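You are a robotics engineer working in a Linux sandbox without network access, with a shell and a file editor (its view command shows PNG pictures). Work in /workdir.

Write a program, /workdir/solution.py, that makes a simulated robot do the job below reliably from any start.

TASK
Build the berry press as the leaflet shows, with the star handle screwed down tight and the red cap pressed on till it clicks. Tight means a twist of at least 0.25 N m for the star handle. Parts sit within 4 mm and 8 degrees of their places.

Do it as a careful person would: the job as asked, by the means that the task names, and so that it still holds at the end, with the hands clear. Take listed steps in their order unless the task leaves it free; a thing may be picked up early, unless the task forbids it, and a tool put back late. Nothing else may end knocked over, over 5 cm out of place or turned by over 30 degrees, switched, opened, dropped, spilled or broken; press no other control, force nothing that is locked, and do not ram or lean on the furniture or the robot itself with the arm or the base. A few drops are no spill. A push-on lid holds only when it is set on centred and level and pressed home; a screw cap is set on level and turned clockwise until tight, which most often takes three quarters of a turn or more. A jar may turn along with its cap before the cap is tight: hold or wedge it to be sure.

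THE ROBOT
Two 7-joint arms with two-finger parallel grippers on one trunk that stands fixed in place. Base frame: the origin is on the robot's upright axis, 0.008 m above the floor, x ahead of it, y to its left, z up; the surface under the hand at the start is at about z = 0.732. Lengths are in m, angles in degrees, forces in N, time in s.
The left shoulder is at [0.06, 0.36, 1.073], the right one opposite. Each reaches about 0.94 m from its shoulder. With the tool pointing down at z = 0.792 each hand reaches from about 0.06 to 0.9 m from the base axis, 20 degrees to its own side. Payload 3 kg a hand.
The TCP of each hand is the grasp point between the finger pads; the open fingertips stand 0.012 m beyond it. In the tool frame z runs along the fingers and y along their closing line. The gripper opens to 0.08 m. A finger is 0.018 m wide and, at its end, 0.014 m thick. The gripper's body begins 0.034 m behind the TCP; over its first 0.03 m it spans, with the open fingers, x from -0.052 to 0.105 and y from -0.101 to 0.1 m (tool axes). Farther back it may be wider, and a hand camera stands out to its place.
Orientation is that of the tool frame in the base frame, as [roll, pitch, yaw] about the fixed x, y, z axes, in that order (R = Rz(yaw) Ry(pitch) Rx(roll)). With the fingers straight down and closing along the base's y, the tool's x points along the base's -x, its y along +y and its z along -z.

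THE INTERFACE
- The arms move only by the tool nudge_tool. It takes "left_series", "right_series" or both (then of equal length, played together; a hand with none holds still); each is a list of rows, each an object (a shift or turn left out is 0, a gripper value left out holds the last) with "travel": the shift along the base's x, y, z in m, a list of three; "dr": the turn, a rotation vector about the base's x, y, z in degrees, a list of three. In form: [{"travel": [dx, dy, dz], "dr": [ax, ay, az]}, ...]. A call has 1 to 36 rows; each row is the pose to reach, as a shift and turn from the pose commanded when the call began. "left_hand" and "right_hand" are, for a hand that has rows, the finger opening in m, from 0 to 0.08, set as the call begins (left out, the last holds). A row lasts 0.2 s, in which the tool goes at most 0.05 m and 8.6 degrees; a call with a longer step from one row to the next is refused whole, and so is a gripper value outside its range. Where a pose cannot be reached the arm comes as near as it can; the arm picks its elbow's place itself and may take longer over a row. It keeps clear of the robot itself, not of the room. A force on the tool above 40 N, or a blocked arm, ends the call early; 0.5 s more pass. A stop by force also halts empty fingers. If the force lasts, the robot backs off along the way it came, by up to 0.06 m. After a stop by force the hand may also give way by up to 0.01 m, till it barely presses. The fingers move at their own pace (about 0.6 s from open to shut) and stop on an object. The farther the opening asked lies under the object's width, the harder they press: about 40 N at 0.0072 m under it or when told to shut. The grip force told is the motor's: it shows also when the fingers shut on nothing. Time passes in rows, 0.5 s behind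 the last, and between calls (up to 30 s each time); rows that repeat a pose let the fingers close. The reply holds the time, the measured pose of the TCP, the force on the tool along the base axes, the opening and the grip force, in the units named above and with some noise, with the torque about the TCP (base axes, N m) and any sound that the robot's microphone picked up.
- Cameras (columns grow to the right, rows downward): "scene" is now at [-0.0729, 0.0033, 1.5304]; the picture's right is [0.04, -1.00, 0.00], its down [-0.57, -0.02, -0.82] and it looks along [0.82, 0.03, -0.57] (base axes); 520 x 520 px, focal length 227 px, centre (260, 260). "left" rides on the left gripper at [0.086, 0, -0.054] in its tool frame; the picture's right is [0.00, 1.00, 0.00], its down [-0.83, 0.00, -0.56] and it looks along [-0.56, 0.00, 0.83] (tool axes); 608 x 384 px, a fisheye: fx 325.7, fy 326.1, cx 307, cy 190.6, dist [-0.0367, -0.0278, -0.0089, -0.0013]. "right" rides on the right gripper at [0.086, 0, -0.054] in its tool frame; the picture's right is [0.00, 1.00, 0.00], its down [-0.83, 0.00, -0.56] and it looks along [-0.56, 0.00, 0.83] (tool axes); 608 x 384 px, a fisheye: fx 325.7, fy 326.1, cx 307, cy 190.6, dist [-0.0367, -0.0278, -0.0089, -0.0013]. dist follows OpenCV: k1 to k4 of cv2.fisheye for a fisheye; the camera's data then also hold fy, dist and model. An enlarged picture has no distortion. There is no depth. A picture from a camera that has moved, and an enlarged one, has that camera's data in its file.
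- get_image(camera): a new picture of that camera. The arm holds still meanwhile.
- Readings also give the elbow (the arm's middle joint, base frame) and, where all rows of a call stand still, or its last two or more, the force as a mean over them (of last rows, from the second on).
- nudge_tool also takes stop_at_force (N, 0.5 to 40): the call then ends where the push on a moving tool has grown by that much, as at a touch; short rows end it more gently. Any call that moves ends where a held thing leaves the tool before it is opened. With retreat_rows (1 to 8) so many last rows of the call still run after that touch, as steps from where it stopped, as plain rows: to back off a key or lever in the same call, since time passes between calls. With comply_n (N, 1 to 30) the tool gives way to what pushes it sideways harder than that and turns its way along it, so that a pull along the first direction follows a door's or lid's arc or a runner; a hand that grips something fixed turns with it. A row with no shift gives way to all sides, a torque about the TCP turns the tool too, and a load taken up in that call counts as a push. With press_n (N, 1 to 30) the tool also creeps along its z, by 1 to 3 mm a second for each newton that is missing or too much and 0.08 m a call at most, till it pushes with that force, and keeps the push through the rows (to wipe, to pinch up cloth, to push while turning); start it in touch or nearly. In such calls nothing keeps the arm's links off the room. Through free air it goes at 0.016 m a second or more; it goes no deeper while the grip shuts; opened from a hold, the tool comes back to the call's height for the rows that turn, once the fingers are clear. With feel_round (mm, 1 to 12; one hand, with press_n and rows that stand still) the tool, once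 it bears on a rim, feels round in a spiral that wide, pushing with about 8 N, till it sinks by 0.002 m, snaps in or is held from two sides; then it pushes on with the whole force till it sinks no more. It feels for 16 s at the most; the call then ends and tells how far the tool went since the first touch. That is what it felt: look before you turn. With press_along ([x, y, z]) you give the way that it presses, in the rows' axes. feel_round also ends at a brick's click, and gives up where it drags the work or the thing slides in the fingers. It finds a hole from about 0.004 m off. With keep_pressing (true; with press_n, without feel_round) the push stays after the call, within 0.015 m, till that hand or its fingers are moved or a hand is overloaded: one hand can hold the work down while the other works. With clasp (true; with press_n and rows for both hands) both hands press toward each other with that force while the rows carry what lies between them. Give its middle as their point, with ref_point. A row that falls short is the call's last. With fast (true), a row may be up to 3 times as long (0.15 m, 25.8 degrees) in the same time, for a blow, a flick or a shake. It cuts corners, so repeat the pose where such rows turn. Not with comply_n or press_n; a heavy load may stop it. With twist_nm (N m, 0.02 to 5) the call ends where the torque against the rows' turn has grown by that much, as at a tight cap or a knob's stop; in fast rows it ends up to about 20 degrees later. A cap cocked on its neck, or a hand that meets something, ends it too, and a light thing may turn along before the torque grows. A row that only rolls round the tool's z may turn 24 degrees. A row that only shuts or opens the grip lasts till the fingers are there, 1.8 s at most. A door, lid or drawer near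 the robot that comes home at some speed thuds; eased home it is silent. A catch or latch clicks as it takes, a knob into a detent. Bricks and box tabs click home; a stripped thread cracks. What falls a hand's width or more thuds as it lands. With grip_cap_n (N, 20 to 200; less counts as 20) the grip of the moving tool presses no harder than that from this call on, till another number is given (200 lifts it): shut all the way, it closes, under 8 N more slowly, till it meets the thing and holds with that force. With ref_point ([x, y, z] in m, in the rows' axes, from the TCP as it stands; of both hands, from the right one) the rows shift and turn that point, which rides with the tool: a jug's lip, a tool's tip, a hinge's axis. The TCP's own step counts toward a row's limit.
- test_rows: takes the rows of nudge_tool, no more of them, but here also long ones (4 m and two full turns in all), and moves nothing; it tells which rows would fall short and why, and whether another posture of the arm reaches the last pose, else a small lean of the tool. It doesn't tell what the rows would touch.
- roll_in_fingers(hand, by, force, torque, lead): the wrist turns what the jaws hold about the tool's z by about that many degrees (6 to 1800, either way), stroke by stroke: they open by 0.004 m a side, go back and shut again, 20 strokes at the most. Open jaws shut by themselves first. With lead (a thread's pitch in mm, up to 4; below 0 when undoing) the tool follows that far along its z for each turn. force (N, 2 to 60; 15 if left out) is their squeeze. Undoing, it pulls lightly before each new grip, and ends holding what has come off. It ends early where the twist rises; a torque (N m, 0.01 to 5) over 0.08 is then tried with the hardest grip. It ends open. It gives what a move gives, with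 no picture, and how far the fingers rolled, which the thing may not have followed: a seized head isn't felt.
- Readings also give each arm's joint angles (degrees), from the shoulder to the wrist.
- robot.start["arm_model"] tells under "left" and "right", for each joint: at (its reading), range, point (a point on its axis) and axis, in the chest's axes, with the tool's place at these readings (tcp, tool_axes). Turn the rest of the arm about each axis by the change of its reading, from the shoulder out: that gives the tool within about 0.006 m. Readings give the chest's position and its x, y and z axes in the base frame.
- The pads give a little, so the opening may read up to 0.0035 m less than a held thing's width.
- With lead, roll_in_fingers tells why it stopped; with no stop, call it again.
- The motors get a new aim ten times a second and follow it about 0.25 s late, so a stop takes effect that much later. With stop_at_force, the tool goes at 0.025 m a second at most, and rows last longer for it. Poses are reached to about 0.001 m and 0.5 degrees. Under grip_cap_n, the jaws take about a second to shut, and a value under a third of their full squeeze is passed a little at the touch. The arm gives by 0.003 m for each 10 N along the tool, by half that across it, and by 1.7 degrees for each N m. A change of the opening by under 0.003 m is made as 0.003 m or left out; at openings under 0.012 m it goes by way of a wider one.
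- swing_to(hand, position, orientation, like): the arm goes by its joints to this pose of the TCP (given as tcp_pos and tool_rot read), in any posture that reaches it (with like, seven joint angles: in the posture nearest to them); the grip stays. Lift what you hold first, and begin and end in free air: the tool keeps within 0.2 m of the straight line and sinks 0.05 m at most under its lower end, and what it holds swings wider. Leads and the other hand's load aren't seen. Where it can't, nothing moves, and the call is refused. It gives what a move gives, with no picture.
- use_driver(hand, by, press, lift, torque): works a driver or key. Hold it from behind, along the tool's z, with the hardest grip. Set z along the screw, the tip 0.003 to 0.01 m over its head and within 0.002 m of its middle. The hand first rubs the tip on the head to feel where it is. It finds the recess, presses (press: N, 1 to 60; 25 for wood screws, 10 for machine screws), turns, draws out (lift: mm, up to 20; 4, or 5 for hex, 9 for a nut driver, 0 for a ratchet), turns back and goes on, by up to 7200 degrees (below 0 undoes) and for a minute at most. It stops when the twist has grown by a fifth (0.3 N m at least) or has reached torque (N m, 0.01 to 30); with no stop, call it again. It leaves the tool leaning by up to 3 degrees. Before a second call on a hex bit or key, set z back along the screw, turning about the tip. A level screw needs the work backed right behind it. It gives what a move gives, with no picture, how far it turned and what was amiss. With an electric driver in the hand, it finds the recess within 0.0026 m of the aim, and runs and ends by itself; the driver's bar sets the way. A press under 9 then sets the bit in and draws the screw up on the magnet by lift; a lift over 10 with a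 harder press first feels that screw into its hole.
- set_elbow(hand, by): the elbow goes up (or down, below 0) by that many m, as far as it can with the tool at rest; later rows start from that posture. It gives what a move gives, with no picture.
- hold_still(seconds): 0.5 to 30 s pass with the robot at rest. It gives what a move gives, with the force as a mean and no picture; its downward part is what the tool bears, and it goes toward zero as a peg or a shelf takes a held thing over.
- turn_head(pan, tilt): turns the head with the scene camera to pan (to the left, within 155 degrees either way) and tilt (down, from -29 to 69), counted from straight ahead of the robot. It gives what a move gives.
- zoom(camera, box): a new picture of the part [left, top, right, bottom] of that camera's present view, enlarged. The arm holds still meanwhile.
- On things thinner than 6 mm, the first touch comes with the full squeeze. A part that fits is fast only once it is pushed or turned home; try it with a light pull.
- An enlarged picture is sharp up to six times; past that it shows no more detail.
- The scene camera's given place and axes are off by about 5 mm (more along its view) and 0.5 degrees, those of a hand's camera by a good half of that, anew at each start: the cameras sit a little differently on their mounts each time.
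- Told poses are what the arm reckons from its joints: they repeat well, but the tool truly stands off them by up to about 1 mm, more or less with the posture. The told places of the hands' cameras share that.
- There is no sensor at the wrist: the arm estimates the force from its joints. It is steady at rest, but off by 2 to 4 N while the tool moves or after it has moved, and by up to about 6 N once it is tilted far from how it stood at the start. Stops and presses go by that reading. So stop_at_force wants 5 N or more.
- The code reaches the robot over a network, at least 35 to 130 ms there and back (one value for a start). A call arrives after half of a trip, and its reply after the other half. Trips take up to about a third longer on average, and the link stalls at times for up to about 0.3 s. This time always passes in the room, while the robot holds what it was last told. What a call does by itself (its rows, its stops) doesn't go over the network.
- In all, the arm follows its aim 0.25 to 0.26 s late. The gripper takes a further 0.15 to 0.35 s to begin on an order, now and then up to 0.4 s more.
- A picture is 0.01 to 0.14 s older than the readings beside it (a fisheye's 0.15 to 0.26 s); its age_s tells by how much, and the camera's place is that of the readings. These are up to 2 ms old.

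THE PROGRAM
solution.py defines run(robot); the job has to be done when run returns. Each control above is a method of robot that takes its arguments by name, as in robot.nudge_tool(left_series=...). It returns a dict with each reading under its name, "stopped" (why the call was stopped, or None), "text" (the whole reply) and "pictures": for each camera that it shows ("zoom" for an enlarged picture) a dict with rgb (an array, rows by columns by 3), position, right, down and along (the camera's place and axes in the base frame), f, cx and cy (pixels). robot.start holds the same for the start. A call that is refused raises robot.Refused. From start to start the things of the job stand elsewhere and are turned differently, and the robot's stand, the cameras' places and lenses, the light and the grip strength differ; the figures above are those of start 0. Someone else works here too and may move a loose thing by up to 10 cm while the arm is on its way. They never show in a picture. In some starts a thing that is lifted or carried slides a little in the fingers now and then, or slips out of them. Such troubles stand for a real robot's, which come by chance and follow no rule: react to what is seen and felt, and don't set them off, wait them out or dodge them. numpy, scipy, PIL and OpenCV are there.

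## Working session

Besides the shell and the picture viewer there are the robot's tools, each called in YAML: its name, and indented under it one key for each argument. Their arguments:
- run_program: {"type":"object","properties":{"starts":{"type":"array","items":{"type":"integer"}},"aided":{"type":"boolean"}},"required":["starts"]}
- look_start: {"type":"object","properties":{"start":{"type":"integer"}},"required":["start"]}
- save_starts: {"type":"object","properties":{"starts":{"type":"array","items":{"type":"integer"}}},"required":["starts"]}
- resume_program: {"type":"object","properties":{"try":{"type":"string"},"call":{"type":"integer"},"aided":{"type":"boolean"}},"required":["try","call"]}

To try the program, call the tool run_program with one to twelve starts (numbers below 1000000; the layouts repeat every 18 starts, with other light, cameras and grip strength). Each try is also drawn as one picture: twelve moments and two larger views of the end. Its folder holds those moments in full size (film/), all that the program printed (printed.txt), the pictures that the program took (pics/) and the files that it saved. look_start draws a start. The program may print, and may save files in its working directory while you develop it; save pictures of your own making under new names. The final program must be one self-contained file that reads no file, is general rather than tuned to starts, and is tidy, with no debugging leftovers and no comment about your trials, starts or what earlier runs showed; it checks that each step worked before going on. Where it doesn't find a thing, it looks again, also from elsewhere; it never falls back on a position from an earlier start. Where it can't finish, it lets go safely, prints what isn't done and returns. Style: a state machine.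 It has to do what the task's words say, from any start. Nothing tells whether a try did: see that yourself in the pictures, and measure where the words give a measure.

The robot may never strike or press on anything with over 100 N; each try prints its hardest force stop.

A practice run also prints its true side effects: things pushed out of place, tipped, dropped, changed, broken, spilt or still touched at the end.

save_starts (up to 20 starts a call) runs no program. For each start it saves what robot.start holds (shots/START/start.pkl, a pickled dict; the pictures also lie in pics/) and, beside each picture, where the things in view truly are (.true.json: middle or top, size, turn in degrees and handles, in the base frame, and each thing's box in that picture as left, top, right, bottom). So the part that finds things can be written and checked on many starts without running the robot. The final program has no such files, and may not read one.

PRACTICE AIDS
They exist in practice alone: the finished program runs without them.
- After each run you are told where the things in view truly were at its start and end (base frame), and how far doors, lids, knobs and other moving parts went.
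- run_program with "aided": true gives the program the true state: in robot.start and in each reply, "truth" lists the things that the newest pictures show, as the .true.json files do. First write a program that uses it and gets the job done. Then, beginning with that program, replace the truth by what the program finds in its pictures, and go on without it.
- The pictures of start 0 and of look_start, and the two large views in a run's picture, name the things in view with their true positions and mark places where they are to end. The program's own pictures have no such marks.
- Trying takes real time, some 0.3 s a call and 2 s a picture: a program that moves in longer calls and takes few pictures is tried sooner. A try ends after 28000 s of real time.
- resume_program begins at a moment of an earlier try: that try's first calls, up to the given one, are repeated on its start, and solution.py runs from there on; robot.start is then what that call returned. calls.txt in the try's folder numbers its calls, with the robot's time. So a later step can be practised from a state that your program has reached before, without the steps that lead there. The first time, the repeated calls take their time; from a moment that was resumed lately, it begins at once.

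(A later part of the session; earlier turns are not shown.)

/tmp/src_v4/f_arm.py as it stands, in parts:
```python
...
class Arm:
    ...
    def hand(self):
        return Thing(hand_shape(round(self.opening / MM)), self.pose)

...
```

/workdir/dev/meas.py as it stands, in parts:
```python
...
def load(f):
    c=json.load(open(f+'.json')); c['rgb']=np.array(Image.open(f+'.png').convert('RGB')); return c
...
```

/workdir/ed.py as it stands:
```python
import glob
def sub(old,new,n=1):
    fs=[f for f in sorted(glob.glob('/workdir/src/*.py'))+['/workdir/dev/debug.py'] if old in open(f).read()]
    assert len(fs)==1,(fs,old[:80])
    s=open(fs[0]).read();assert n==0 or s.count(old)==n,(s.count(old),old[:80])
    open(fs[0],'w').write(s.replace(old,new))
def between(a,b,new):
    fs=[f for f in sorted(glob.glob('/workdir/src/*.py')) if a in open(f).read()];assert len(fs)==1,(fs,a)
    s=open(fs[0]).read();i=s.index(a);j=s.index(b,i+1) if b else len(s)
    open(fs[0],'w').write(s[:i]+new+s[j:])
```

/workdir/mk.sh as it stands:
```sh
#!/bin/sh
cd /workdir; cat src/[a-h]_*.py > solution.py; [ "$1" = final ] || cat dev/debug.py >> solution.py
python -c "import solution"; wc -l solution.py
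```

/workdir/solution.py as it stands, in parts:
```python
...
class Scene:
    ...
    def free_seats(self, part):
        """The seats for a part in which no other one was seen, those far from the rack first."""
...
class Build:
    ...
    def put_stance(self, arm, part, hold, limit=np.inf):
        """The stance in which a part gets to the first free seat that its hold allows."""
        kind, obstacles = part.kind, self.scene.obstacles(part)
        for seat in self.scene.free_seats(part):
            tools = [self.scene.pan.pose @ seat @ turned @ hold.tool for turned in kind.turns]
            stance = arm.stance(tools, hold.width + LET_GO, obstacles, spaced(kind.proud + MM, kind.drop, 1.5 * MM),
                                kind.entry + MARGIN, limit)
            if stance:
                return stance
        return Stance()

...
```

run_program:
  starts: [551,552,553,554,555,556]
  aided: true

```text
start 551: the program ran to its end; ended at 1280 s after 602 calls; force stops 0; side effects: none; picture: runs/070_start551/film.png
truly, at the start (base frame, m): berry press pan middle [0.835, 0.017, 0.838], turned -174.0 degrees; oak stave middle [0.851, 0.165, 0.798], turned -88.0 degrees; oak stave middle [0.849, 0.217, 0.798], turned -88.0 degrees; oak stave middle [0.846, 0.269, 0.798], turned -88.0 degrees; oak stave middle [0.844, 0.321, 0.798], turned -88.0 degrees; oak stave middle [0.751, 0.161, 0.798], turned -88.0 degrees; oak stave middle [0.749, 0.213, 0.798], turned -88.0 degrees; oak stave middle [0.747, 0.265, 0.798], turned -88.0 degrees; oak stave middle [0.744, 0.317, 0.798], turned -88.0 degrees; basket hoop middle [0.899, -0.165, 0.762], turned 94.0 degrees; pressing plate middle [0.91, -0.373, 0.773], turned 24.0 degrees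; spacer block middle [0.722, -0.141, 0.775], turned 99.0 degrees; thrust washer middle [0.675, -0.072, 0.755], turned 124.0 degrees; star handle middle [0.684, -0.385, 0.756], turned 87.0 degrees; spindle cap middle [0.936, 0.295, 0.754], turned 54.0 degrees
truly, at the end (base frame, m): berry press pan middle [0.729, 0.042, 0.838], turned -174.0 degrees; oak stave middle [0.735, -0.016, 0.81], turned -84.0 degrees; oak stave middle [0.766, 0.001, 0.81], turned -39.0 degrees; oak stave middle [0.776, 0.035, 0.81], turned -174.0 degrees; oak stave middle [0.694, 0.059, 0.81], turned 141.0 degrees; oak stave middle [0.684, 0.025, 0.81], turned -174.0 degrees; oak stave middle [0.701, -0.006, 0.81], turned -129.0 degrees; oak stave middle [0.725, 0.076, 0.81], turned -82.0 degrees; oak stave middle [0.759, 0.066, 0.81], turned -130.0 degrees; basket hoop middle [0.73, 0.03, 0.828], turned 83.0 degrees; pressing plate middle [0.73, 0.03, 0.804], turned 23.0 degrees; spacer block middle [0.731, 0.03, 0.847], turned 6.0 degrees; thrust washer middle [0.731, 0.03, 0.874], turned -60.0 degrees; star handle middle [0.73, 0.03, 0.891], turned -126.0 degrees; spindle cap middle [0.73, 0.03, 0.921], turned 59.0 degrees

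start 552: the program ran to its end; ended at 1130 s after 541 calls; force stops 0; side effects: none; picture: runs/070_start552/film.png
truly, at the start (base frame, m): berry press pan middle [0.698, 0.1, 0.833], turned -92.0 degrees; oak stave middle [0.76, 0.243, 0.793], turned -92.0 degrees; oak stave middle [0.761, 0.295, 0.793], turned -92.0 degrees; oak stave middle [0.763, 0.347, 0.793], turned -92.0 degrees; oak stave middle [0.764, 0.399, 0.793], turned -92.0 degrees; oak stave middle [0.66, 0.246, 0.793], turned -92.0 degrees; oak stave middle [0.661, 0.298, 0.793], turned -92.0 degrees; oak stave middle [0.663, 0.35, 0.793], turned -92.0 degrees; oak stave middle [0.664, 0.402, 0.793], turned -92.0 degrees; basket hoop middle [0.754, -0.082, 0.757], turned -92.0 degrees; pressing plate middle [0.723, -0.307, 0.767], turned 67.0 degrees; spacer block middle [0.562, -0.019, 0.768], turned 97.0 degrees; thrust washer middle [0.826, -0.236, 0.752], turned 178.0 degrees; star handle middle [0.597, -0.212, 0.76], turned 133.0 degrees; spindle cap middle [0.713, 0.304, 0.758], turned -72.0 degrees
truly, at the end (base frame, m): berry press pan middle [0.698, 0.1, 0.833], turned -92.0 degrees; oak stave middle [0.664, 0.101, 0.805], turned 178.0 degrees; oak stave middle [0.678, 0.133, 0.805], turned 133.0 degrees; oak stave middle [0.712, 0.146, 0.805], turned -92.0 degrees; oak stave middle [0.744, 0.131, 0.805], turned -137.0 degrees; oak stave middle [0.756, 0.098, 0.805], turned -2.0 degrees; oak stave middle [0.742, 0.065, 0.805], turned 133.0 degrees; oak stave middle [0.709, 0.054, 0.805], turned 88.0 degrees; oak stave middle [0.676, 0.068, 0.805], turned 43.0 degrees; basket hoop middle [0.71, 0.099, 0.823], turned -48.0 degrees; pressing plate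 middle [0.711, 0.1, 0.799], turned 152.0 degrees; spacer block middle [0.711, 0.1, 0.842], turned -99.0 degrees; thrust washer middle [0.711, 0.099, 0.869], turned 172.0 degrees; star handle middle [0.71, 0.1, 0.886], turned -50.0 degrees; spindle cap middle [0.71, 0.1, 0.917], turned -71.0 degrees

start 553: the program ran to its end; ended at 1113 s after 548 calls; force stops 0; side effects: none; picture: runs/070_start553/film.png
truly, at the start (base frame, m): berry press pan middle [0.672, -0.031, 0.826], turned -93.0 degrees; oak stave middle [0.737, 0.111, 0.786], turned -93.0 degrees; oak stave middle [0.74, 0.162, 0.786], turned -93.0 degrees; oak stave middle [0.743, 0.214, 0.786], turned -93.0 degrees; oak stave middle [0.745, 0.266, 0.786], turned -93.0 degrees; oak stave middle [0.637, 0.116, 0.786], turned -93.0 degrees; oak stave middle [0.64, 0.168, 0.786], turned -93.0 degrees; oak stave middle [0.643, 0.22, 0.786], turned -93.0 degrees; oak stave middle [0.646, 0.272, 0.786], turned -93.0 degrees; basket hoop middle [0.763, -0.23, 0.75], turned -2.0 degrees; pressing plate middle [0.751, -0.36, 0.762], turned -1.0 degrees; spacer block middle [0.655, -0.272, 0.763], turned -153.0 degrees; thrust washer middle [0.626, -0.424, 0.744], turned -78.0 degrees; star handle middle [0.624, -0.351, 0.753], turned 133.0 degrees; spindle cap middle [0.684, 0.354, 0.751], turned 93.0 degrees; press parts board middle [0.679, -0.031, 0.743], turned -93.0 degrees
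truly, at the end (base frame, m): berry press pan middle [0.672, -0.031, 0.826], turned -93.0 degrees; oak stave middle [0.714, -0.065, 0.798], turned -48.0 degrees; oak stave middle [0.686, 0.015, 0.798], turned -93.0 degrees; oak stave middle [0.65, -0.063, 0.798], turned -138.0 degrees; oak stave middle [0.718, -0.001, 0.798], turned -138.0 degrees; oak stave middle [0.681, -0.078, 0.798], turned 87.0 degrees; oak stave middle [0.653, 0.003, 0.798], turned -48.0 degrees; oak stave middle [0.638, -0.029, 0.798], turned -3.0 degrees; oak stave middle [0.73, -0.035, 0.798], turned -3.0 degrees; basket hoop middle [0.684, -0.03, 0.816], turned -82.0 degrees; pressing plate middle [0.683, -0.032, 0.792], turned 26.0 degrees; spacer block middle [0.683, -0.031, 0.835], turned -108.0 degrees; thrust washer middle [0.683, -0.032, 0.862], turned 6.0 degrees; star handle middle [0.684, -0.032, 0.879], turned -176.0 degrees; spindle cap middle [0.684, -0.032, 0.909], turned 89.0 degrees

start 554: the program ran to its end; ended at 1082 s after 525 calls; force stops 0; side effects: none; picture: runs/070_start554/film.png
truly, at the start (base frame, m): berry press pan middle [0.652, 0.027, 0.842], turned -94.0 degrees; oak stave middle [0.719, 0.168, 0.802], turned -94.0 degrees; oak stave middle [0.723, 0.219, 0.802], turned -94.0 degrees; oak stave middle [0.726, 0.271, 0.802], turned -94.0 degrees; oak stave middle [0.73, 0.323, 0.802], turned -94.0 degrees; oak stave middle [0.619, 0.174, 0.802], turned -94.0 degrees; oak stave middle [0.623, 0.226, 0.802], turned -94.0 degrees; oak stave middle [0.627, 0.278, 0.802], turned -94.0 degrees; oak stave middle [0.63, 0.33, 0.802], turned -94.0 degrees; basket hoop middle [0.702, -0.157, 0.766], turned -94.0 degrees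; pressing plate middle [0.683, -0.353, 0.778], turned 137.0 degrees; spacer block middle [0.511, -0.089, 0.777], turned 178.0 degrees; thrust washer middle [0.635, -0.258, 0.762], turned 134.0 degrees; star handle middle [0.539, -0.317, 0.769], turned 27.0 degrees; spindle cap middle [0.797, 0.33, 0.767], turned -5.0 degrees; berry press leaflet middle [0.907, -0.238, 0.881], turned -93.0 degrees
truly, at the end (base frame, m): berry press pan middle [0.652, 0.027, 0.842], turned -94.0 degrees; oak stave middle [0.699, 0.056, 0.814], turned -138.0 degrees; oak stave middle [0.634, 0.061, 0.814], turned 131.0 degrees; oak stave middle [0.63, -0.004, 0.814], turned -139.0 degrees; oak stave middle [0.668, 0.072, 0.814], turned -94.0 degrees; oak stave middle [0.619, 0.029, 0.814], turned 176.0 degrees; oak stave middle [0.71, 0.022, 0.814], turned -4.0 degrees; oak stave middle [0.695, -0.009, 0.814], turned -49.0 degrees; oak stave middle [0.661, -0.02, 0.814], turned 86.0 degrees; basket hoop middle [0.664, 0.025, 0.833], turned -80.0 degrees; pressing plate middle [0.665, 0.026, 0.808], turned -160.0 degrees; spacer block middle [0.665, 0.025, 0.851], turned -38.0 degrees; thrust washer middle [0.665, 0.026, 0.878], turned -170.0 degrees; star handle middle [0.664, 0.026, 0.895], turned 128.0 degrees; spindle cap middle [0.664, 0.026, 0.926], turned -14.0 degrees

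start 555: the program ran to its end; ended at 1117 s after 532 calls; force stops 0; side effects: none; picture: runs/070_start555/film.png
truly, at the start (base frame, m): berry press pan middle [0.619, 0.059, 0.839], turned -90.0 degrees; oak stave middle [0.716, 0.21, 0.799], turned -83.0 degrees; oak stave middle [0.71, 0.262, 0.799], turned -83.0 degrees; oak stave middle [0.704, 0.314, 0.799], turned -83.0 degrees; oak stave middle [0.698, 0.365, 0.799], turned -83.0 degrees; oak stave middle [0.617, 0.199, 0.799], turned -83.0 degrees; oak stave middle [0.611, 0.25, 0.799], turned -83.0 degrees; oak stave middle [0.605, 0.302, 0.799], turned -83.0 degrees; oak stave middle [0.599, 0.354, 0.799], turned -83.0 degrees; basket hoop middle [0.759, -0.112, 0.763], turned -83.0 degrees; pressing plate middle [0.77, -0.279, 0.775], turned -64.0 degrees; spacer block middle [0.669, -0.349, 0.773], turned 121.0 degrees; thrust washer middle [0.602, -0.185, 0.759], turned 47.0 degrees; star handle middle [0.608, -0.107, 0.766], turned 137.0 degrees; spindle cap middle [0.566, 0.394, 0.764], turned 89.0 degrees
truly, at the end (base frame, m): berry press pan middle [0.619, 0.059, 0.839], turned -90.0 degrees; oak stave middle [0.585, 0.059, 0.811], turned 180.0 degrees; oak stave middle [0.664, 0.092, 0.811], turned -136.0 degrees; oak stave middle [0.599, 0.092, 0.811], turned 135.0 degrees; oak stave middle [0.631, 0.106, 0.811], turned -90.0 degrees; oak stave middle [0.677, 0.06, 0.811], turned 0.0 degrees; oak stave middle [0.598, 0.027, 0.811], turned -135.0 degrees; oak stave middle [0.663, 0.026, 0.811], turned 135.0 degrees; oak stave middle [0.631, 0.013, 0.811], turned 90.0 degrees; basket hoop middle [0.63, 0.06, 0.83], turned -38.0 degrees; pressing plate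 middle [0.631, 0.06, 0.805], turned -49.0 degrees; spacer block middle [0.63, 0.06, 0.848], turned 123.0 degrees; thrust washer middle [0.631, 0.059, 0.875], turned 46.0 degrees; star handle middle [0.631, 0.059, 0.892], turned 132.0 degrees; spindle cap middle [0.631, 0.059, 0.922], turned 83.0 degrees

start 556: the program ran to its end; ended at 1209 s after 558 calls; force stops 0; side effects: none; picture: runs/070_start556/film.png
truly, at the start (base frame, m): berry press pan middle [0.641, -0.008, 0.842], turned -89.0 degrees; oak stave middle [0.694, 0.138, 0.802], turned -89.0 degrees; oak stave middle [0.693, 0.19, 0.802], turned -89.0 degrees; oak stave middle [0.692, 0.242, 0.802], turned -89.0 degrees; oak stave middle [0.691, 0.294, 0.802], turned -89.0 degrees; oak stave middle [0.594, 0.136, 0.802], turned -89.0 degrees; oak stave middle [0.593, 0.188, 0.802], turned -89.0 degrees; oak stave middle [0.592, 0.24, 0.802], turned -89.0 degrees; oak stave middle [0.591, 0.292, 0.802], turned -89.0 degrees; basket hoop middle [0.712, -0.215, 0.766], turned 124.0 degrees; pressing plate middle [0.747, -0.401, 0.778], turned 82.0 degrees; spacer block middle [0.536, 0.109, 0.779], turned 4.0 degrees; thrust washer middle [0.517, -0.21, 0.759], turned -72.0 degrees; star handle middle [0.634, -0.413, 0.761], turned 5.0 degrees; spindle cap middle [0.752, 0.253, 0.767], turned -94.0 degrees; berry press leaflet middle [0.927, -0.255, 0.881], turned -87.0 degrees
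truly, at the end (base frame, m): berry press pan middle [0.641, -0.008, 0.842], turned -89.0 degrees; oak stave middle [0.607, -0.009, 0.814], turned -178.0 degrees; oak stave middle [0.62, 0.024, 0.814], turned 137.0 degrees; oak stave middle [0.684, 0.025, 0.814], turned -134.0 degrees; oak stave middle [0.652, 0.038, 0.814], turned -89.0 degrees; oak stave middle [0.699, -0.007, 0.814], turned 1.0 degrees; oak stave middle [0.621, -0.041, 0.814], turned 46.0 degrees; oak stave middle [0.686, -0.04, 0.814], turned 136.0 degrees; oak stave middle [0.654, -0.054, 0.814], turned 91.0 degrees; basket hoop middle [0.654, -0.007, 0.832], turned 143.0 degrees; pressing plate middle [0.653, -0.007, 0.808], turned 127.0 degrees; spacer block middle [0.652, -0.008, 0.851], turned 4.0 degrees; thrust washer middle [0.653, -0.009, 0.878], turned -40.0 degrees; star handle middle [0.653, -0.008, 0.895], turned 16.0 degrees; spindle cap middle [0.653, -0.008, 0.925], turned -97.0 degrees
```

```bash
cd /workdir; cat > t.sh <<'EOF'
#!/bin/sh
for d in runs/$1_*; do echo == $d; grep -E '^[a-z_]+: |Not done|Traceback' $d/printed.txt | grep -v '^count:' | sed 's/; the commanded.*//; s/stopped in row [0-9]* .[a-z]* hand.: //' | cut -c1-130; done
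EOF
chmod +x t.sh; ./t.sh 070; grep -n -B62 -A14 'could not be lined up' runs/069_start544/printed.txt | cut -c1-170
```

```text
== runs/070_start551
arrange: the pan is still out of reach
approach: the pressing plate is not where it should be
== runs/070_start552
== runs/070_start553
== runs/070_start554
== runs/070_start555
approach: the spacer is not where it should be
== runs/070_start556
approach: the spacer is not where it should be
73-296.5 # 156 INSERT stave l [21 48 -4 80 44 52 78] w 0.0085 cpu 96 cost 0.73 lift 1 hold -1
74-303.4 # 159 INSPECT stave l [21 46 -4 80 42 54 80] w 0.0155 cpu 96 
75-      #165 fit pan v2 q0.85 moved [ 0.   0.3 -0.1] [-0. -0.  0.] tilt 0/0 err [ 0.  -0.1 -0. ]
76-      #165 fit stave v2 q0.89 moved [ 0.1  0.2 -0.2] [-0.3 -0.1  0.4] tilt 0/0 err [ 0.2 -0.6  0.2]
77-      misfit [0.3 0.2 0.2] | 0 0 0
78-309.5 # 165 APPROACH stave l [17 55 -4 61 39 63 84] w 0.08 cpu 98 
79-      #168 fit stave v1 q0.91 moved [0.4 0.3 0.7] [-0.3 -0.4 -0.1] tilt 1/0 err [ 1.1 -0.1  0.5]
80-      #171 fit stave v2 q0.89 moved [-0.1  0.  -0.3] [ 0.2 -0.1 -0.4] tilt 1/0 err [ 1.  -0.1  0.2]
81-319.1 # 171 PICK stave l [12 45 -4 78  7 88  4] w 0.0372 cpu 99 cost 0.43 lift 0 hold 4
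82-327.9 # 175 CARRY stave l [12 46 -4 78  6 87  3] w 0.009 cpu 99 
83-      #176 fit stave v1 q0.90 moved [ 0.   0.6 -0.4] [-0.1  0.1  0.1] tilt 0/0 err [0.9 0.7 0.9]
84-      #176 fit stave v1 q0.88 moved [ 0.5  0.6 -0.8] [-0.3  0.1  0.2] tilt 0/0 err [0.7 0.7 1.6]
85-      #176 fit stave v1 q0.88 moved [ 0.5  0.7 -0.8] [-0.3  0.1 -0. ] tilt 0/0 err [0.7 0.9 1.6]
86-      #179 fit stave v1 q0.96 moved [ 0.   0.2 -0.2] [-0.   0.1  0. ] tilt 0/0 err [ 0.4 -0.5  0.8]
87-      #179 fit stave v1 q0.96 moved [ 0.2  0.2 -0.1] [-0.   0.4  0.1] tilt 0/0 err [ 0.4 -0.3  0.9]
88-      #179 fit stave v1 q0.96 moved [ 0.2  0.2 -0.1] [-0.   0.4  0.1] tilt 0/0 err [ 0.4 -0.3  0.9]
89-      #179 fit pan v1 q0.89 moved [ 0.7 -0.6  0. ] [0. 0. 0.] tilt 0/0 err [ 0.7 -0.8 -0. ]
90-      #181 fit stave v1 q0.96 moved [0.4 0.2 0.1] [-0.1  0.   0.1] tilt 0/0 err [ 1.2 -0.7  0.6]
91-      #181 fit stave v1 q0.95 moved [1.7 0.1 0.2] [0.  1.3 0.1] tilt 1/0 err [1.2 0.5 1.2]
92-      #181 fit stave v1 q0.95 moved [1.6 0.1 0.2] [-0.   1.3  0.1] tilt 1/0 err [1.2 0.5 1.1]
93-      #181 fit pan v1 q0.94 moved [0.3 0.2 0.1] [ 0. -0.  0.] tilt 0/0 err [ 1.1 -0.6  0.1]
94-337.7 # 182 INSERT stave l [ 30  47   6  79 -32  75 -44] w 0.009 cpu 100 cost 0.55 lift 1 hold -1
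95-344.4 # 185 INSPECT stave l [ 30  44   6  79 -31  77 -45] w 0.016 cpu 100 
96-      #191 fit pan v2 q0.91 moved [-0.4  0.2  0. ] [ 0.  -0.   0.1] tilt 0/0 err [ 0.7 -0.5  0.1]
97-      #191 fit stave v2 q0.92 moved [-0.3  0.5  0.4] [-0.   0.7 -0.1] tilt 0/0 err [ 0.8 -0.   0.9]
98-      misfit [0.5 0.8 0.5] | 0 0 0 0
99-350.6 # 191 APPROACH stave l [ 27  33  10  95 -24  67 -42] w 0.08 cpu 102 
100-      #194 fit stave v1 q0.85 moved [ 0.5 -0.5  1.3] [ 0.6 -0.1  0. ] tilt 1/0 err [0.5 0.1 0.9]
101-      #197 fit stave v2 q0.86 moved [-0.  -0.5 -0.4] [-0.3  0.1 -0. ] tilt 0/0 err [ 0.5 -0.4  0.4]
102-360.7 # 197 PICK stave l [   6   35    5  108  -47    9 -129] w 0.0372 cpu 104 cost 0.45 lift 0 hold 4
103-369.9 # 201 CARRY stave l [   6   37    4  108  -49    7 -127] w 0.009 cpu 104 
104-      #202 fit stave v1 q0.94 moved [ 0.2  0.2 -0.2] [0.1 0.1 0.1] tilt 0/0 err [ 0.5 -0.6  0.7]
105-      #202 fit stave v1 q0.92 moved [ 0.4  0.  -0.3] [0.1 0.2 0.4] tilt 1/0 err [ 0.6 -0.5  0.9]
106-      #202 fit stave v1 q0.92 moved [ 0.4 -0.1 -0.3] [0.2 0.2 0.6] tilt 1/0 err [ 0.6 -0.3  0.9]
107-      #206 fit stave v1 q0.82 moved [-0.1  0.4 -0.1] [-0.   0.   0.1] tilt 0/0 err [-0.7 -0.4  0.7]
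108-      #206 fit stave v1 q0.82 moved [-0.2  0.3  0.1] [0.  0.1 0.2] tilt 0/0 err [-0.6 -0.3  0.4]
109-      #206 fit stave v1 q0.82 moved [-0.1  0.4 -0.1] [0.  0.1 0.1] tilt 0/0 err [-0.7 -0.4  0.6]
110-      #206 fit pan v1 q0.87 moved [-0.6  0.   0. ] [-0. -0. -0.] tilt 0/0 err [ 0.1 -0.4  0.1]
111-      #208 fit stave v1 q0.82 moved [-0.2 -0.1 -0. ] [ 0.  0. -0.] tilt 0/0 err [-0.1 -0.4  0.8]
112-      #208 fit stave v1 q0.88 moved [ 0.5 -0.1  0.5] [-0.1  1.2 -0.1] tilt 1/0 err [ 0.5 -1.1  0.7]
113-      #208 fit stave v1 q0.82 moved [-0.5 -0.1  0.2] [ 0.   0.1 -0.2] tilt 0/0 err [-0.2 -0.3  0.5]
114-      #208 fit pan v1 q0.87 moved [-0.2 -0.1  0.1] [ 0.  -0.  -0.1] tilt 0/0 err [-0.1 -0.5  0.2]
115-      #211 fit stave v1 q0.74 moved [ 0.  -0.4 -0. ] [-0.  -0.1 -0.1] tilt 0/1 err [-0.7 -0.1  0.7]
116-      #211 fit stave v1 q0.85 moved [-0.5 -0.5 -0.7] [ 0.2 -1.3 -0.3] tilt 1/1 err [-0.1  0.4  1. ]
117-      #211 fit stave v1 q0.85 moved [-0.5 -0.5 -0.6] [ 0.2 -1.3 -0.1] tilt 1/1 err [-0.   0.4  0.9]
118-      #211 fit pan v1 q0.88 moved [ 0.5  0.1 -0. ] [-0.   0.   0.1] tilt 0/0 err [ 0.3 -0.4  0.2]
119-      #214 fit stave v1 q0.82 moved [0.  0.5 0.2] [-0.  -0.   0.1] tilt 0/0 err [-0.3 -1.   0.8]
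120-      #214 fit stave v1 q0.86 moved [-0.2  0.4  0.5] [-0.   0.1  0.5] tilt 0/0 err [-0.3 -0.8  0.4]
121-      #214 fit stave v1 q0.85 moved [-0.2  0.4  0.5] [-0.   0.2  0.4] tilt 0/0 err [-0.3 -0.9  0.4]
122-      #214 fit pan v1 q0.87 moved [ 0.1 -0.3 -0. ] [ 0. -0. -0.] tilt 0/0 err [ 0.4 -0.7  0.2]
123-      #216 fit stave v1 q0.81 moved [-0.1 -0.1  0.1] [-0. -0.  0.] tilt 0/0 err [-0.6 -0.1  0.7]
124-      #216 fit stave v1 q0.89 moved [ 0.6 -0.1  0.5] [ 0.1  1.  -0. ] tilt 1/0 err [-0.1 -0.7  0.7]
125-      #216 fit stave v1 q0.80 moved [-0.3 -0.1  0.3] [ 0.  -0.1  0.1] tilt 0/0 err [-0.7  0.   0.4]
126-      #216 fit pan v1 q0.87 moved [-0.4  0.   0.1] [ 0. -0.  0.] tilt 0/0 err [-0.  -0.6  0.3]
127-      #219 fit stave v1 q0.75 moved [-0.1 -0.  -0. ] [-0.1 -0.1  0. ] tilt 0/1 err [-1.3 -0.7  0.9]
128-      #219 fit stave v1 q0.82 moved [-0.9 -0.1 -0.3] [-0.  -1.1  0. ] tilt 1/1 err [-0.7 -0.2  0.8]
129-      #219 fit stave v1 q0.82 moved [-0.9 -0.1 -0.3] [-0.  -1.1  0.1] tilt 1/1 err [-0.7 -0.2  0.8]
130-      #219 fit pan v1 q0.86 moved [ 0.4  0.3 -0. ] [-0.   0.   0.1] tilt 0/0 err [ 0.4 -0.4  0.3]
131-      #222 fit stave v1 q0.83 moved [-0.2  0.1 -0. ] [-0.  -0.   0.1] tilt 0/0 err [-0.3 -0.3  0.7]
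132-      #222 fit stave v1 q0.83 moved [-0.4  0.   0.1] [-0.1 -0.   0.2] tilt 0/0 err [-0.3 -0.2  0.5]
133-      #222 fit stave v1 q0.83 moved [-0.3  0.1 -0. ] [-0.1 -0.   0.2] tilt 0/0 err [-0.4 -0.3  0.6]
134-      #222 fit pan v1 q0.86 moved [-0.3 -0.1 -0. ] [-0. -0. -0.] tilt 0/0 err [ 0.1 -0.5  0.2]
135:carry: the stave could not be lined up with its seat
136-413.5 # 222 RECOVER stave l [ 46  33 -27 102  59  30 110] w 0.009 cpu 108 
137-417.1 # 224 CARRY stave l [ 48  29 -30 102  53  34 115] w 0.009 cpu 108 
138-      #225 fit stave v1 q0.86 moved [-0.1 -0.2  0. ] [0. 0. 0.] tilt 0/0 err [-0.3 -0.2  0.4]
139-      #225 fit stave v1 q0.86 moved [-0.  -0.2  0.2] [0.  0.2 0. ] tilt 0/0 err [-0.3 -0.2  0.3]
140-      #225 fit stave v1 q0.86 moved [ 0.  -0.2  0.1] [-0.   0.2  0.2] tilt 0/0 err [-0.2 -0.2  0.4]
141-      #228 fit stave v1 q0.84 moved [-0.2  0.  -0.2] [-0.  -0.   0.1] tilt 0/0 err [-0.6 -0.4 -0.1]
142-      #228 fit stave v1 q0.83 moved [-0.1  0.  -0.3] [-0.1 -0.1  0.2] tilt 0/0 err [-0.6 -0.4 -0.1]
143-      #228 fit stave v1 q0.83 moved [-0.2 -0.1 -0.2] [-0.1 -0.   0.4] tilt 0/0 err [-0.5 -0.3 -0.2]
144-      #228 fit pan v1 q0.85 moved [0.1 0.  0. ] [-0. -0. -0.] tilt 0/0 err [ 0.2 -0.4  0.2]
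145-      #230 fit stave v1 q0.84 moved [0.2 0.1 0.3] [-0. -0.  0.] tilt 0/0 err [-0.7 -0.9 -0.1]
146-      #230 fit stave v1 q0.84 moved [0.2 0.1 0.4] [-0.1 -0.   0.1] tilt 0/0 err [-0.7 -0.9 -0.1]
147-      #230 fit stave v1 q0.86 moved [1.2 0.2 0.8] [-0.1  1.3 -0. ] tilt 1/0 err [-0.  -1.8  0. ]
148-      #230 fit pan v1 q0.85 moved [-0.3 -0.2  0. ] [ 0. -0. -0.] tilt 0/0 err [-0.1 -0.7  0.2]
149-425.1 # 231 INSERT stave l [ 42  41 -21 100  69  26 101] w 0.009 cpu 109 cost 1.77 lift 1 hold -1
```

```bash
cd /workdir && python - <<'EOF'
import json,glob
for f in sorted(glob.glob('runs/069_start544/pics/*_left.json'))[28:46]:
    d=json.load(open(f));print(f[-14:],[round(x,3) for x in d['position']],[round(x,2) for x in d['along']])
EOF
grep -n -B22 -A12 'no place to stand' runs/069_start537/printed.txt | cut -c1-170; grep -n -B14 -A14 'still out of reach' runs/070_start551/printed.txt | cut -c1-170
```

```text
/190_left.json [0.696, 0.041, 1.0] [0.0, 0.05, -1.0]
/193_left.json [0.804, 0.035, 1.0] [-0.0, 0.05, -1.0]
/197_left.json [0.657, 0.327, 0.975] [0.05, -0.01, -1.0]
/200_left.json [0.624, 0.25, 0.97] [0.06, -0.02, -1.0]
/205_left.json [0.625, 0.25, 0.955] [0.06, -0.01, -1.0]
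/209_left.json [0.657, 0.087, 1.035] [0.0, -0.06, -1.0]
/211_left.json [0.659, 0.087, 0.959] [-0.0, -0.06, -1.0]
/218_left.json [0.712, 0.088, 0.996] [-0.0, -0.24, -0.97]
/222_left.json [0.604, 0.088, 0.995] [-0.0, -0.24, -0.97]
/225_left.json [0.769, 0.271, 0.976] [-0.06, -0.0, -1.0]
/228_left.json [0.793, 0.188, 0.97] [-0.05, 0.01, -1.0]
/234_left.json [0.792, 0.189, 0.955] [-0.05, 0.01, -1.0]
/238_left.json [0.762, 0.054, 1.035] [-0.04, 0.04, -1.0]
/240_left.json [0.763, 0.053, 0.96] [-0.04, 0.05, -1.0]
/244_left.json [0.645, 0.056, 1.035] [0.06, 0.05, -1.0]
/247_left.json [0.762, 0.052, 1.034] [-0.04, 0.05, -1.0]
/249_left.json [0.762, 0.053, 0.96] [-0.04, 0.04, -1.0]
/252_left.json [0.645, 0.058, 1.035] [0.06, 0.05, -1.0]
143-      #265 fit stave v1 q0.95 moved [-0.1 -0.2  0.6] [ 0.2  0.6 -0. ] tilt 71/70 err [-0.1 -0.7  0.5]
144-      #268 fit stave v2 q0.79 moved [ 0.1 -0.1 -0. ] [ 0.5  0.7 -0.6] tilt 70/70 err [-0.1 -0.8  0.4]
145-510.9 # 268 PICK stave l [ 7 53  2 75 28 81 37] w 0.058 cpu 181 cost 0.91 lift 0 hold 107
146-519.7 # 272 CARRY stave l [ 7 56  2 72 27 82 37] w 0.0295 cpu 181 
147-      #273 fit stave v1 q0.92 moved [ 0.4  0.2 -0.2] [-0.3  0.1  0.6] tilt 110/70 err [-0.1  0.2  0.5]
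148-      #273 fit stave v1 q0.92 moved [ 0.4  0.2 -0.4] [-0.3  0.8  0.9] tilt 111/70 err [0.  0.2 0.7]
149-      #273 fit stave v1 q0.93 moved [ 0.4  0.1 -0.4] [-0.5  0.8  1.1] tilt 111/70 err [0.1 0.2 0.7]
150-      #277 fit stave v1 q0.89 moved [0.1 0.1 0. ] [-0.1  0.   0.2] tilt 0/179 err [ 0.5  0.5 -0.5]
151-      #277 fit stave v1 q0.89 moved [ 0.1  0.1 -0.1] [-0.2  0.3  0.3] tilt 1/179 err [ 0.6  0.6 -0.5]
152-      #277 fit stave v1 q0.90 moved [-0.   0.  -0.1] [-0.5  0.4  0.2] tilt 1/179 err [ 0.5  0.5 -0.3]
153-      #277 fit pan v1 q0.36 moved [ 0.5 -0.5  0. ] [0.  0.  0.1] tilt 0/0 err [-0.3 -0.7 -0.1]
154-      #277 fit pan v1 q0.27 moved [-8.8  6.   0. ] [0. 0. 0.] tilt 0/0 err [-8.8  9.9 -0.1]
155-      #277 fit pan v1 q0.24 moved [ 4.5 24.6  0.1] [-0.   0.  -0.4] tilt 0/0 err [ 3.7 24.5 -0. ]
156-      #277 fit pan v1 q0.27 moved [-12.6   7.1  -0.1] [-0.  -0.   2.5] tilt 0/0 err [-12.5   2.3  -0.2]
157-      #292 fit stave v1 q0.97 moved [-0.1 -0.4 -0.4] [-0.1  0.  -0.3] tilt 0/179 err [0.4 0.5 0.2]
158-      #292 fit stave v1 q0.90 moved [ 3.2 -0.3 -0.7] [-0.8 -2.  -0.9] tilt 2/179 err [ 1.1  1.7 -2.8]
159-      #292 fit stave v1 q0.92 moved [ 3.2 -0.1 -0.3] [-5.7 -3.1 -3.1] tilt 3/179 err [ 1.1  1.2 -3. ]
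160-      #292 fit pan v1 q0.45 moved [ 0.7 -0.3  0. ] [ 0.  0. -0.] tilt 0/0 err [-0.2 -0.6 -0.1]
161-      #292 fit pan v1 q0.41 moved [1.6 1.4 0. ] [-0. -0.  0.] tilt 0/0 err [ 1.5  5.1 -0.1]
162-      #292 fit pan v1 q0.47 moved [ 0.8 -0.   0. ] [0.  0.  0.1] tilt 0/0 err [-0.1 -0.3 -0.1]
163-      #292 fit pan v1 q0.45 moved [0.8 0.  0. ] [0. 0. 0.] tilt 0/0 err [ 0.6 -4.4 -0.1]
164-552.2 # 303 PARK stave l [-48 -31  24 147  14  62 -33] w 0.0291 cpu 188 
165:park: there is no place to stand the stave
166-552.2 # 303 RECOVER stave l [-48 -31  24 147  14  62 -33] w 0.0291 cpu 188 
167-557.5 # 305 PUT_ASIDE stave l [-48 -31  24 147  14  62 -33] w 0.0291 cpu 188 
168-    574.4 # 310 nudge_tool ['stopped in row 4 (left hand): the force on the tool changed by as much as was asked'] [0.4902, -0.1013, 0.7562] [0.1, 0.5, 1.7] 0.0282
169-put_aside: the stave had to be laid down
170-577.8 # 312 RECOVER stave l [-88 -52 131 105  52  48  17] w 0.0353 cpu 189 
171-580.9 # 314 FIND stave l [-85 -47 126 106  48  52  19] w 0.0422 cpu 189 
172-      #332 fit stave v2 q0.79 moved [-0.9 -1.5  4.8] [ 2.8 14.4  3. ] tilt 84/90 err [ 0.9 -1.  -3.8]
173-      #332 fit stave v2 q0.92 moved [ 2.  -0.3  0. ] [-0.6  0.2  1.2] tilt 90/90 err [ 0.4  0.6 -0.2]
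174-      #332 fit stave v2 q0.91 moved [ 2.  -0.4  0. ] [-0.7  0.3  1.2] tilt 90/90 err [ 0.4  0.6 -0.2]
175-601.1 # 332 APPROACH stave r [  -1   -9   36  152   13   16 -187] w 0.0797 cpu 228 
176-      #339 fit stave v1 q0.96 moved [ 0.  -0.6  0.1] [ 0.  -0.1 -0.4] tilt 90/90 err [0.4 0.1 0.1]
177-      #342 fit stave v2 q0.96 moved [-0.   0.1  0.2] [ 0.1 -0.2  0.1] tilt 90/90 err [0.3 0.2 0.3]
1-0.0 # 0 SURVEY  l [  6 -22   8 138   4  64  12] w 0.08 cpu 1 
2-6.1 # 13 CALIBRATE  l [ -7 -29 -13 147  -7  62 -15] w 0.08 cpu 5 
3-70.6 # 56 ARRANGE  l [ -8 -29 -12 147  -7  61 -16] w 0.08 cpu 21 
4-      #60 fit pan v1 q0.85 moved [ 0.1 -0.2  0.1] [ 0.  -0.   0.1] tilt 0/0 err [-0.7  0.4 -0.1]
5-      #72 fit pan v2 q0.80 moved [ 2.3 -0.2  0. ] [-0.   0.   0.2] tilt 0/0 err [-0.8  0.9 -0.1]
6-      #72 fit pan v2 q0.80 moved [ 0.2 -0.   0. ] [-0.   0.   0.1] tilt 0/0 err [-0.7  0.9 -0.1]
7:arrange: the pan is still out of reach
8-121.2 # 72 RECOVER  l [  27   14  -10  117  -68    6 -104] w 0.08 cpu 25 
9-125.3 # 74 ARRANGE  l [  26   12   -8  118  -63    7 -110] w 0.08 cpu 25 
10-      #77 fit pan v1 q0.86 moved [ 0.3 -0.1  0.1] [ 0. -0. -0.] tilt 0/0 err [-0.3  0.8  0. ]
11-      #89 fit pan v2 q0.80 moved [-0.3 -0.1 -0. ] [ 0.   0.  -0.2] tilt 0/0 err [-0.5  0.9  0. ]
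12-      #89 fit pan v2 q0.80 moved [-0.3 -0.1 -0. ] [ 0.   0.  19.2] tilt 0/0 err [-0.4  0.9  0. ]
13-      #89 fit pan v2 q0.80 moved [-0.3 -0.1  0. ] [ 0.   0.  -0.3] tilt 0/0 err [-0.5  0.9  0. ]
14-      #89 fit pan v2 q0.79 moved [-0.3 -0.1  0. ] [  0.    0.  -19.8] tilt 0/0 err [-0.6  0.9  0. ]
15-      #89 fit pan v2 q0.80 moved [-0. -0. -0.] [ 0.   0.  -0.1] tilt 0/0 err [-0.5  0.9  0. ]
16-      #89 fit pan v2 q0.80 moved [ 0. -0. -0.] [ 0.   0.  19.3] tilt 0/0 err [-0.4  0.9  0. ]
17-      #89 fit pan v2 q0.80 moved [-0.  0. -0.] [ 0.   0.  -0.2] tilt 0/0 err [-0.5  0.9  0. ]
18-      #89 fit pan v2 q0.79 moved [-0.  0. -0.] [  0.    0.  -19.7] tilt 0/0 err [-0.6  0.9  0. ]
19-151.8 # 89 APPROACH stave l [ 42  11 -10 116 -64  41 -78] w 0.0797 cpu 34 
20-      #92 fit stave v1 q0.81 moved [-9.1  1.2  1.8] [ 0.1 -0.1 -0.2] tilt 0/0 err [-0.1  0.7  1.6]
21-      #95 fit stave v2 q0.82 moved [-0.1 -0.3 -0.7] [ 0.2  0.3 -0.6] tilt 0/0 err [-0.2  0.4  0.9]
```

```bash
cd /workdir && cat > /tmp/e.py <<'EOF'
from ed import *
sub('''        """The stance in which a part gets to the first free seat that its hold allows."""
        kind, obstacles = part.kind, self.scene.obstacles(part)
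        for seat in self.scene.free_seats(part):
            tools = [self.scene.pan.pose @ seat @ turned @ hold.tool for turned in kind.turns]
''','''        """The stance in which a part gets to the seat below it, or else to the first that its hold allows."""
        kind, obstacles = part.kind, self.scene.obstacles(part)
        seats = [self.scene.pan.pose @ seat for seat in self.scene.free_seats(part)]
        if arm.load:
            seats.sort(key=lambda seat: norm((seat - arm.pose @ arm.load.pose)[:2, 3]) > 0.015)
        for seat in seats:
            tools = [seat @ turned @ hold.tool for turned in kind.turns]
''')
EOF
PYTHONPATH=. python /tmp/e.py && ./mk.sh && grep -n "def put_stance" -A15 solution.py
```

```text
1941 solution.py
1327:    def put_stance(self, arm, part, hold, limit=np.inf):
1328-        """The stance in which a part gets to the seat below it, or else to the first that its hold allows."""
1329-        kind, obstacles = part.kind, self.scene.obstacles(part)
1330-        seats = [self.scene.pan.pose @ seat for seat in self.scene.free_seats(part)]
1331-        if arm.load:
1332-            seats.sort(key=lambda seat: norm((seat - arm.pose @ arm.load.pose)[:2, 3]) > 0.015)
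1333-        for seat in seats:
1334-            tools = [seat @ turned @ hold.tool for turned in kind.turns]
1335-            stance = arm.stance(tools, hold.width + LET_GO, obstacles, spaced(kind.proud + MM, kind.drop, 1.5 * MM),
1336-                                kind.entry + MARGIN, limit)
1337-            if stance:
1338-                return stance
1339-        return Stance()
1340-
1341-    def park_stance(self, stands, arm, part, hold, limit=np.inf):
1342-        """The stance in which a part is put down on one of some stands, to be taken anew."""
```

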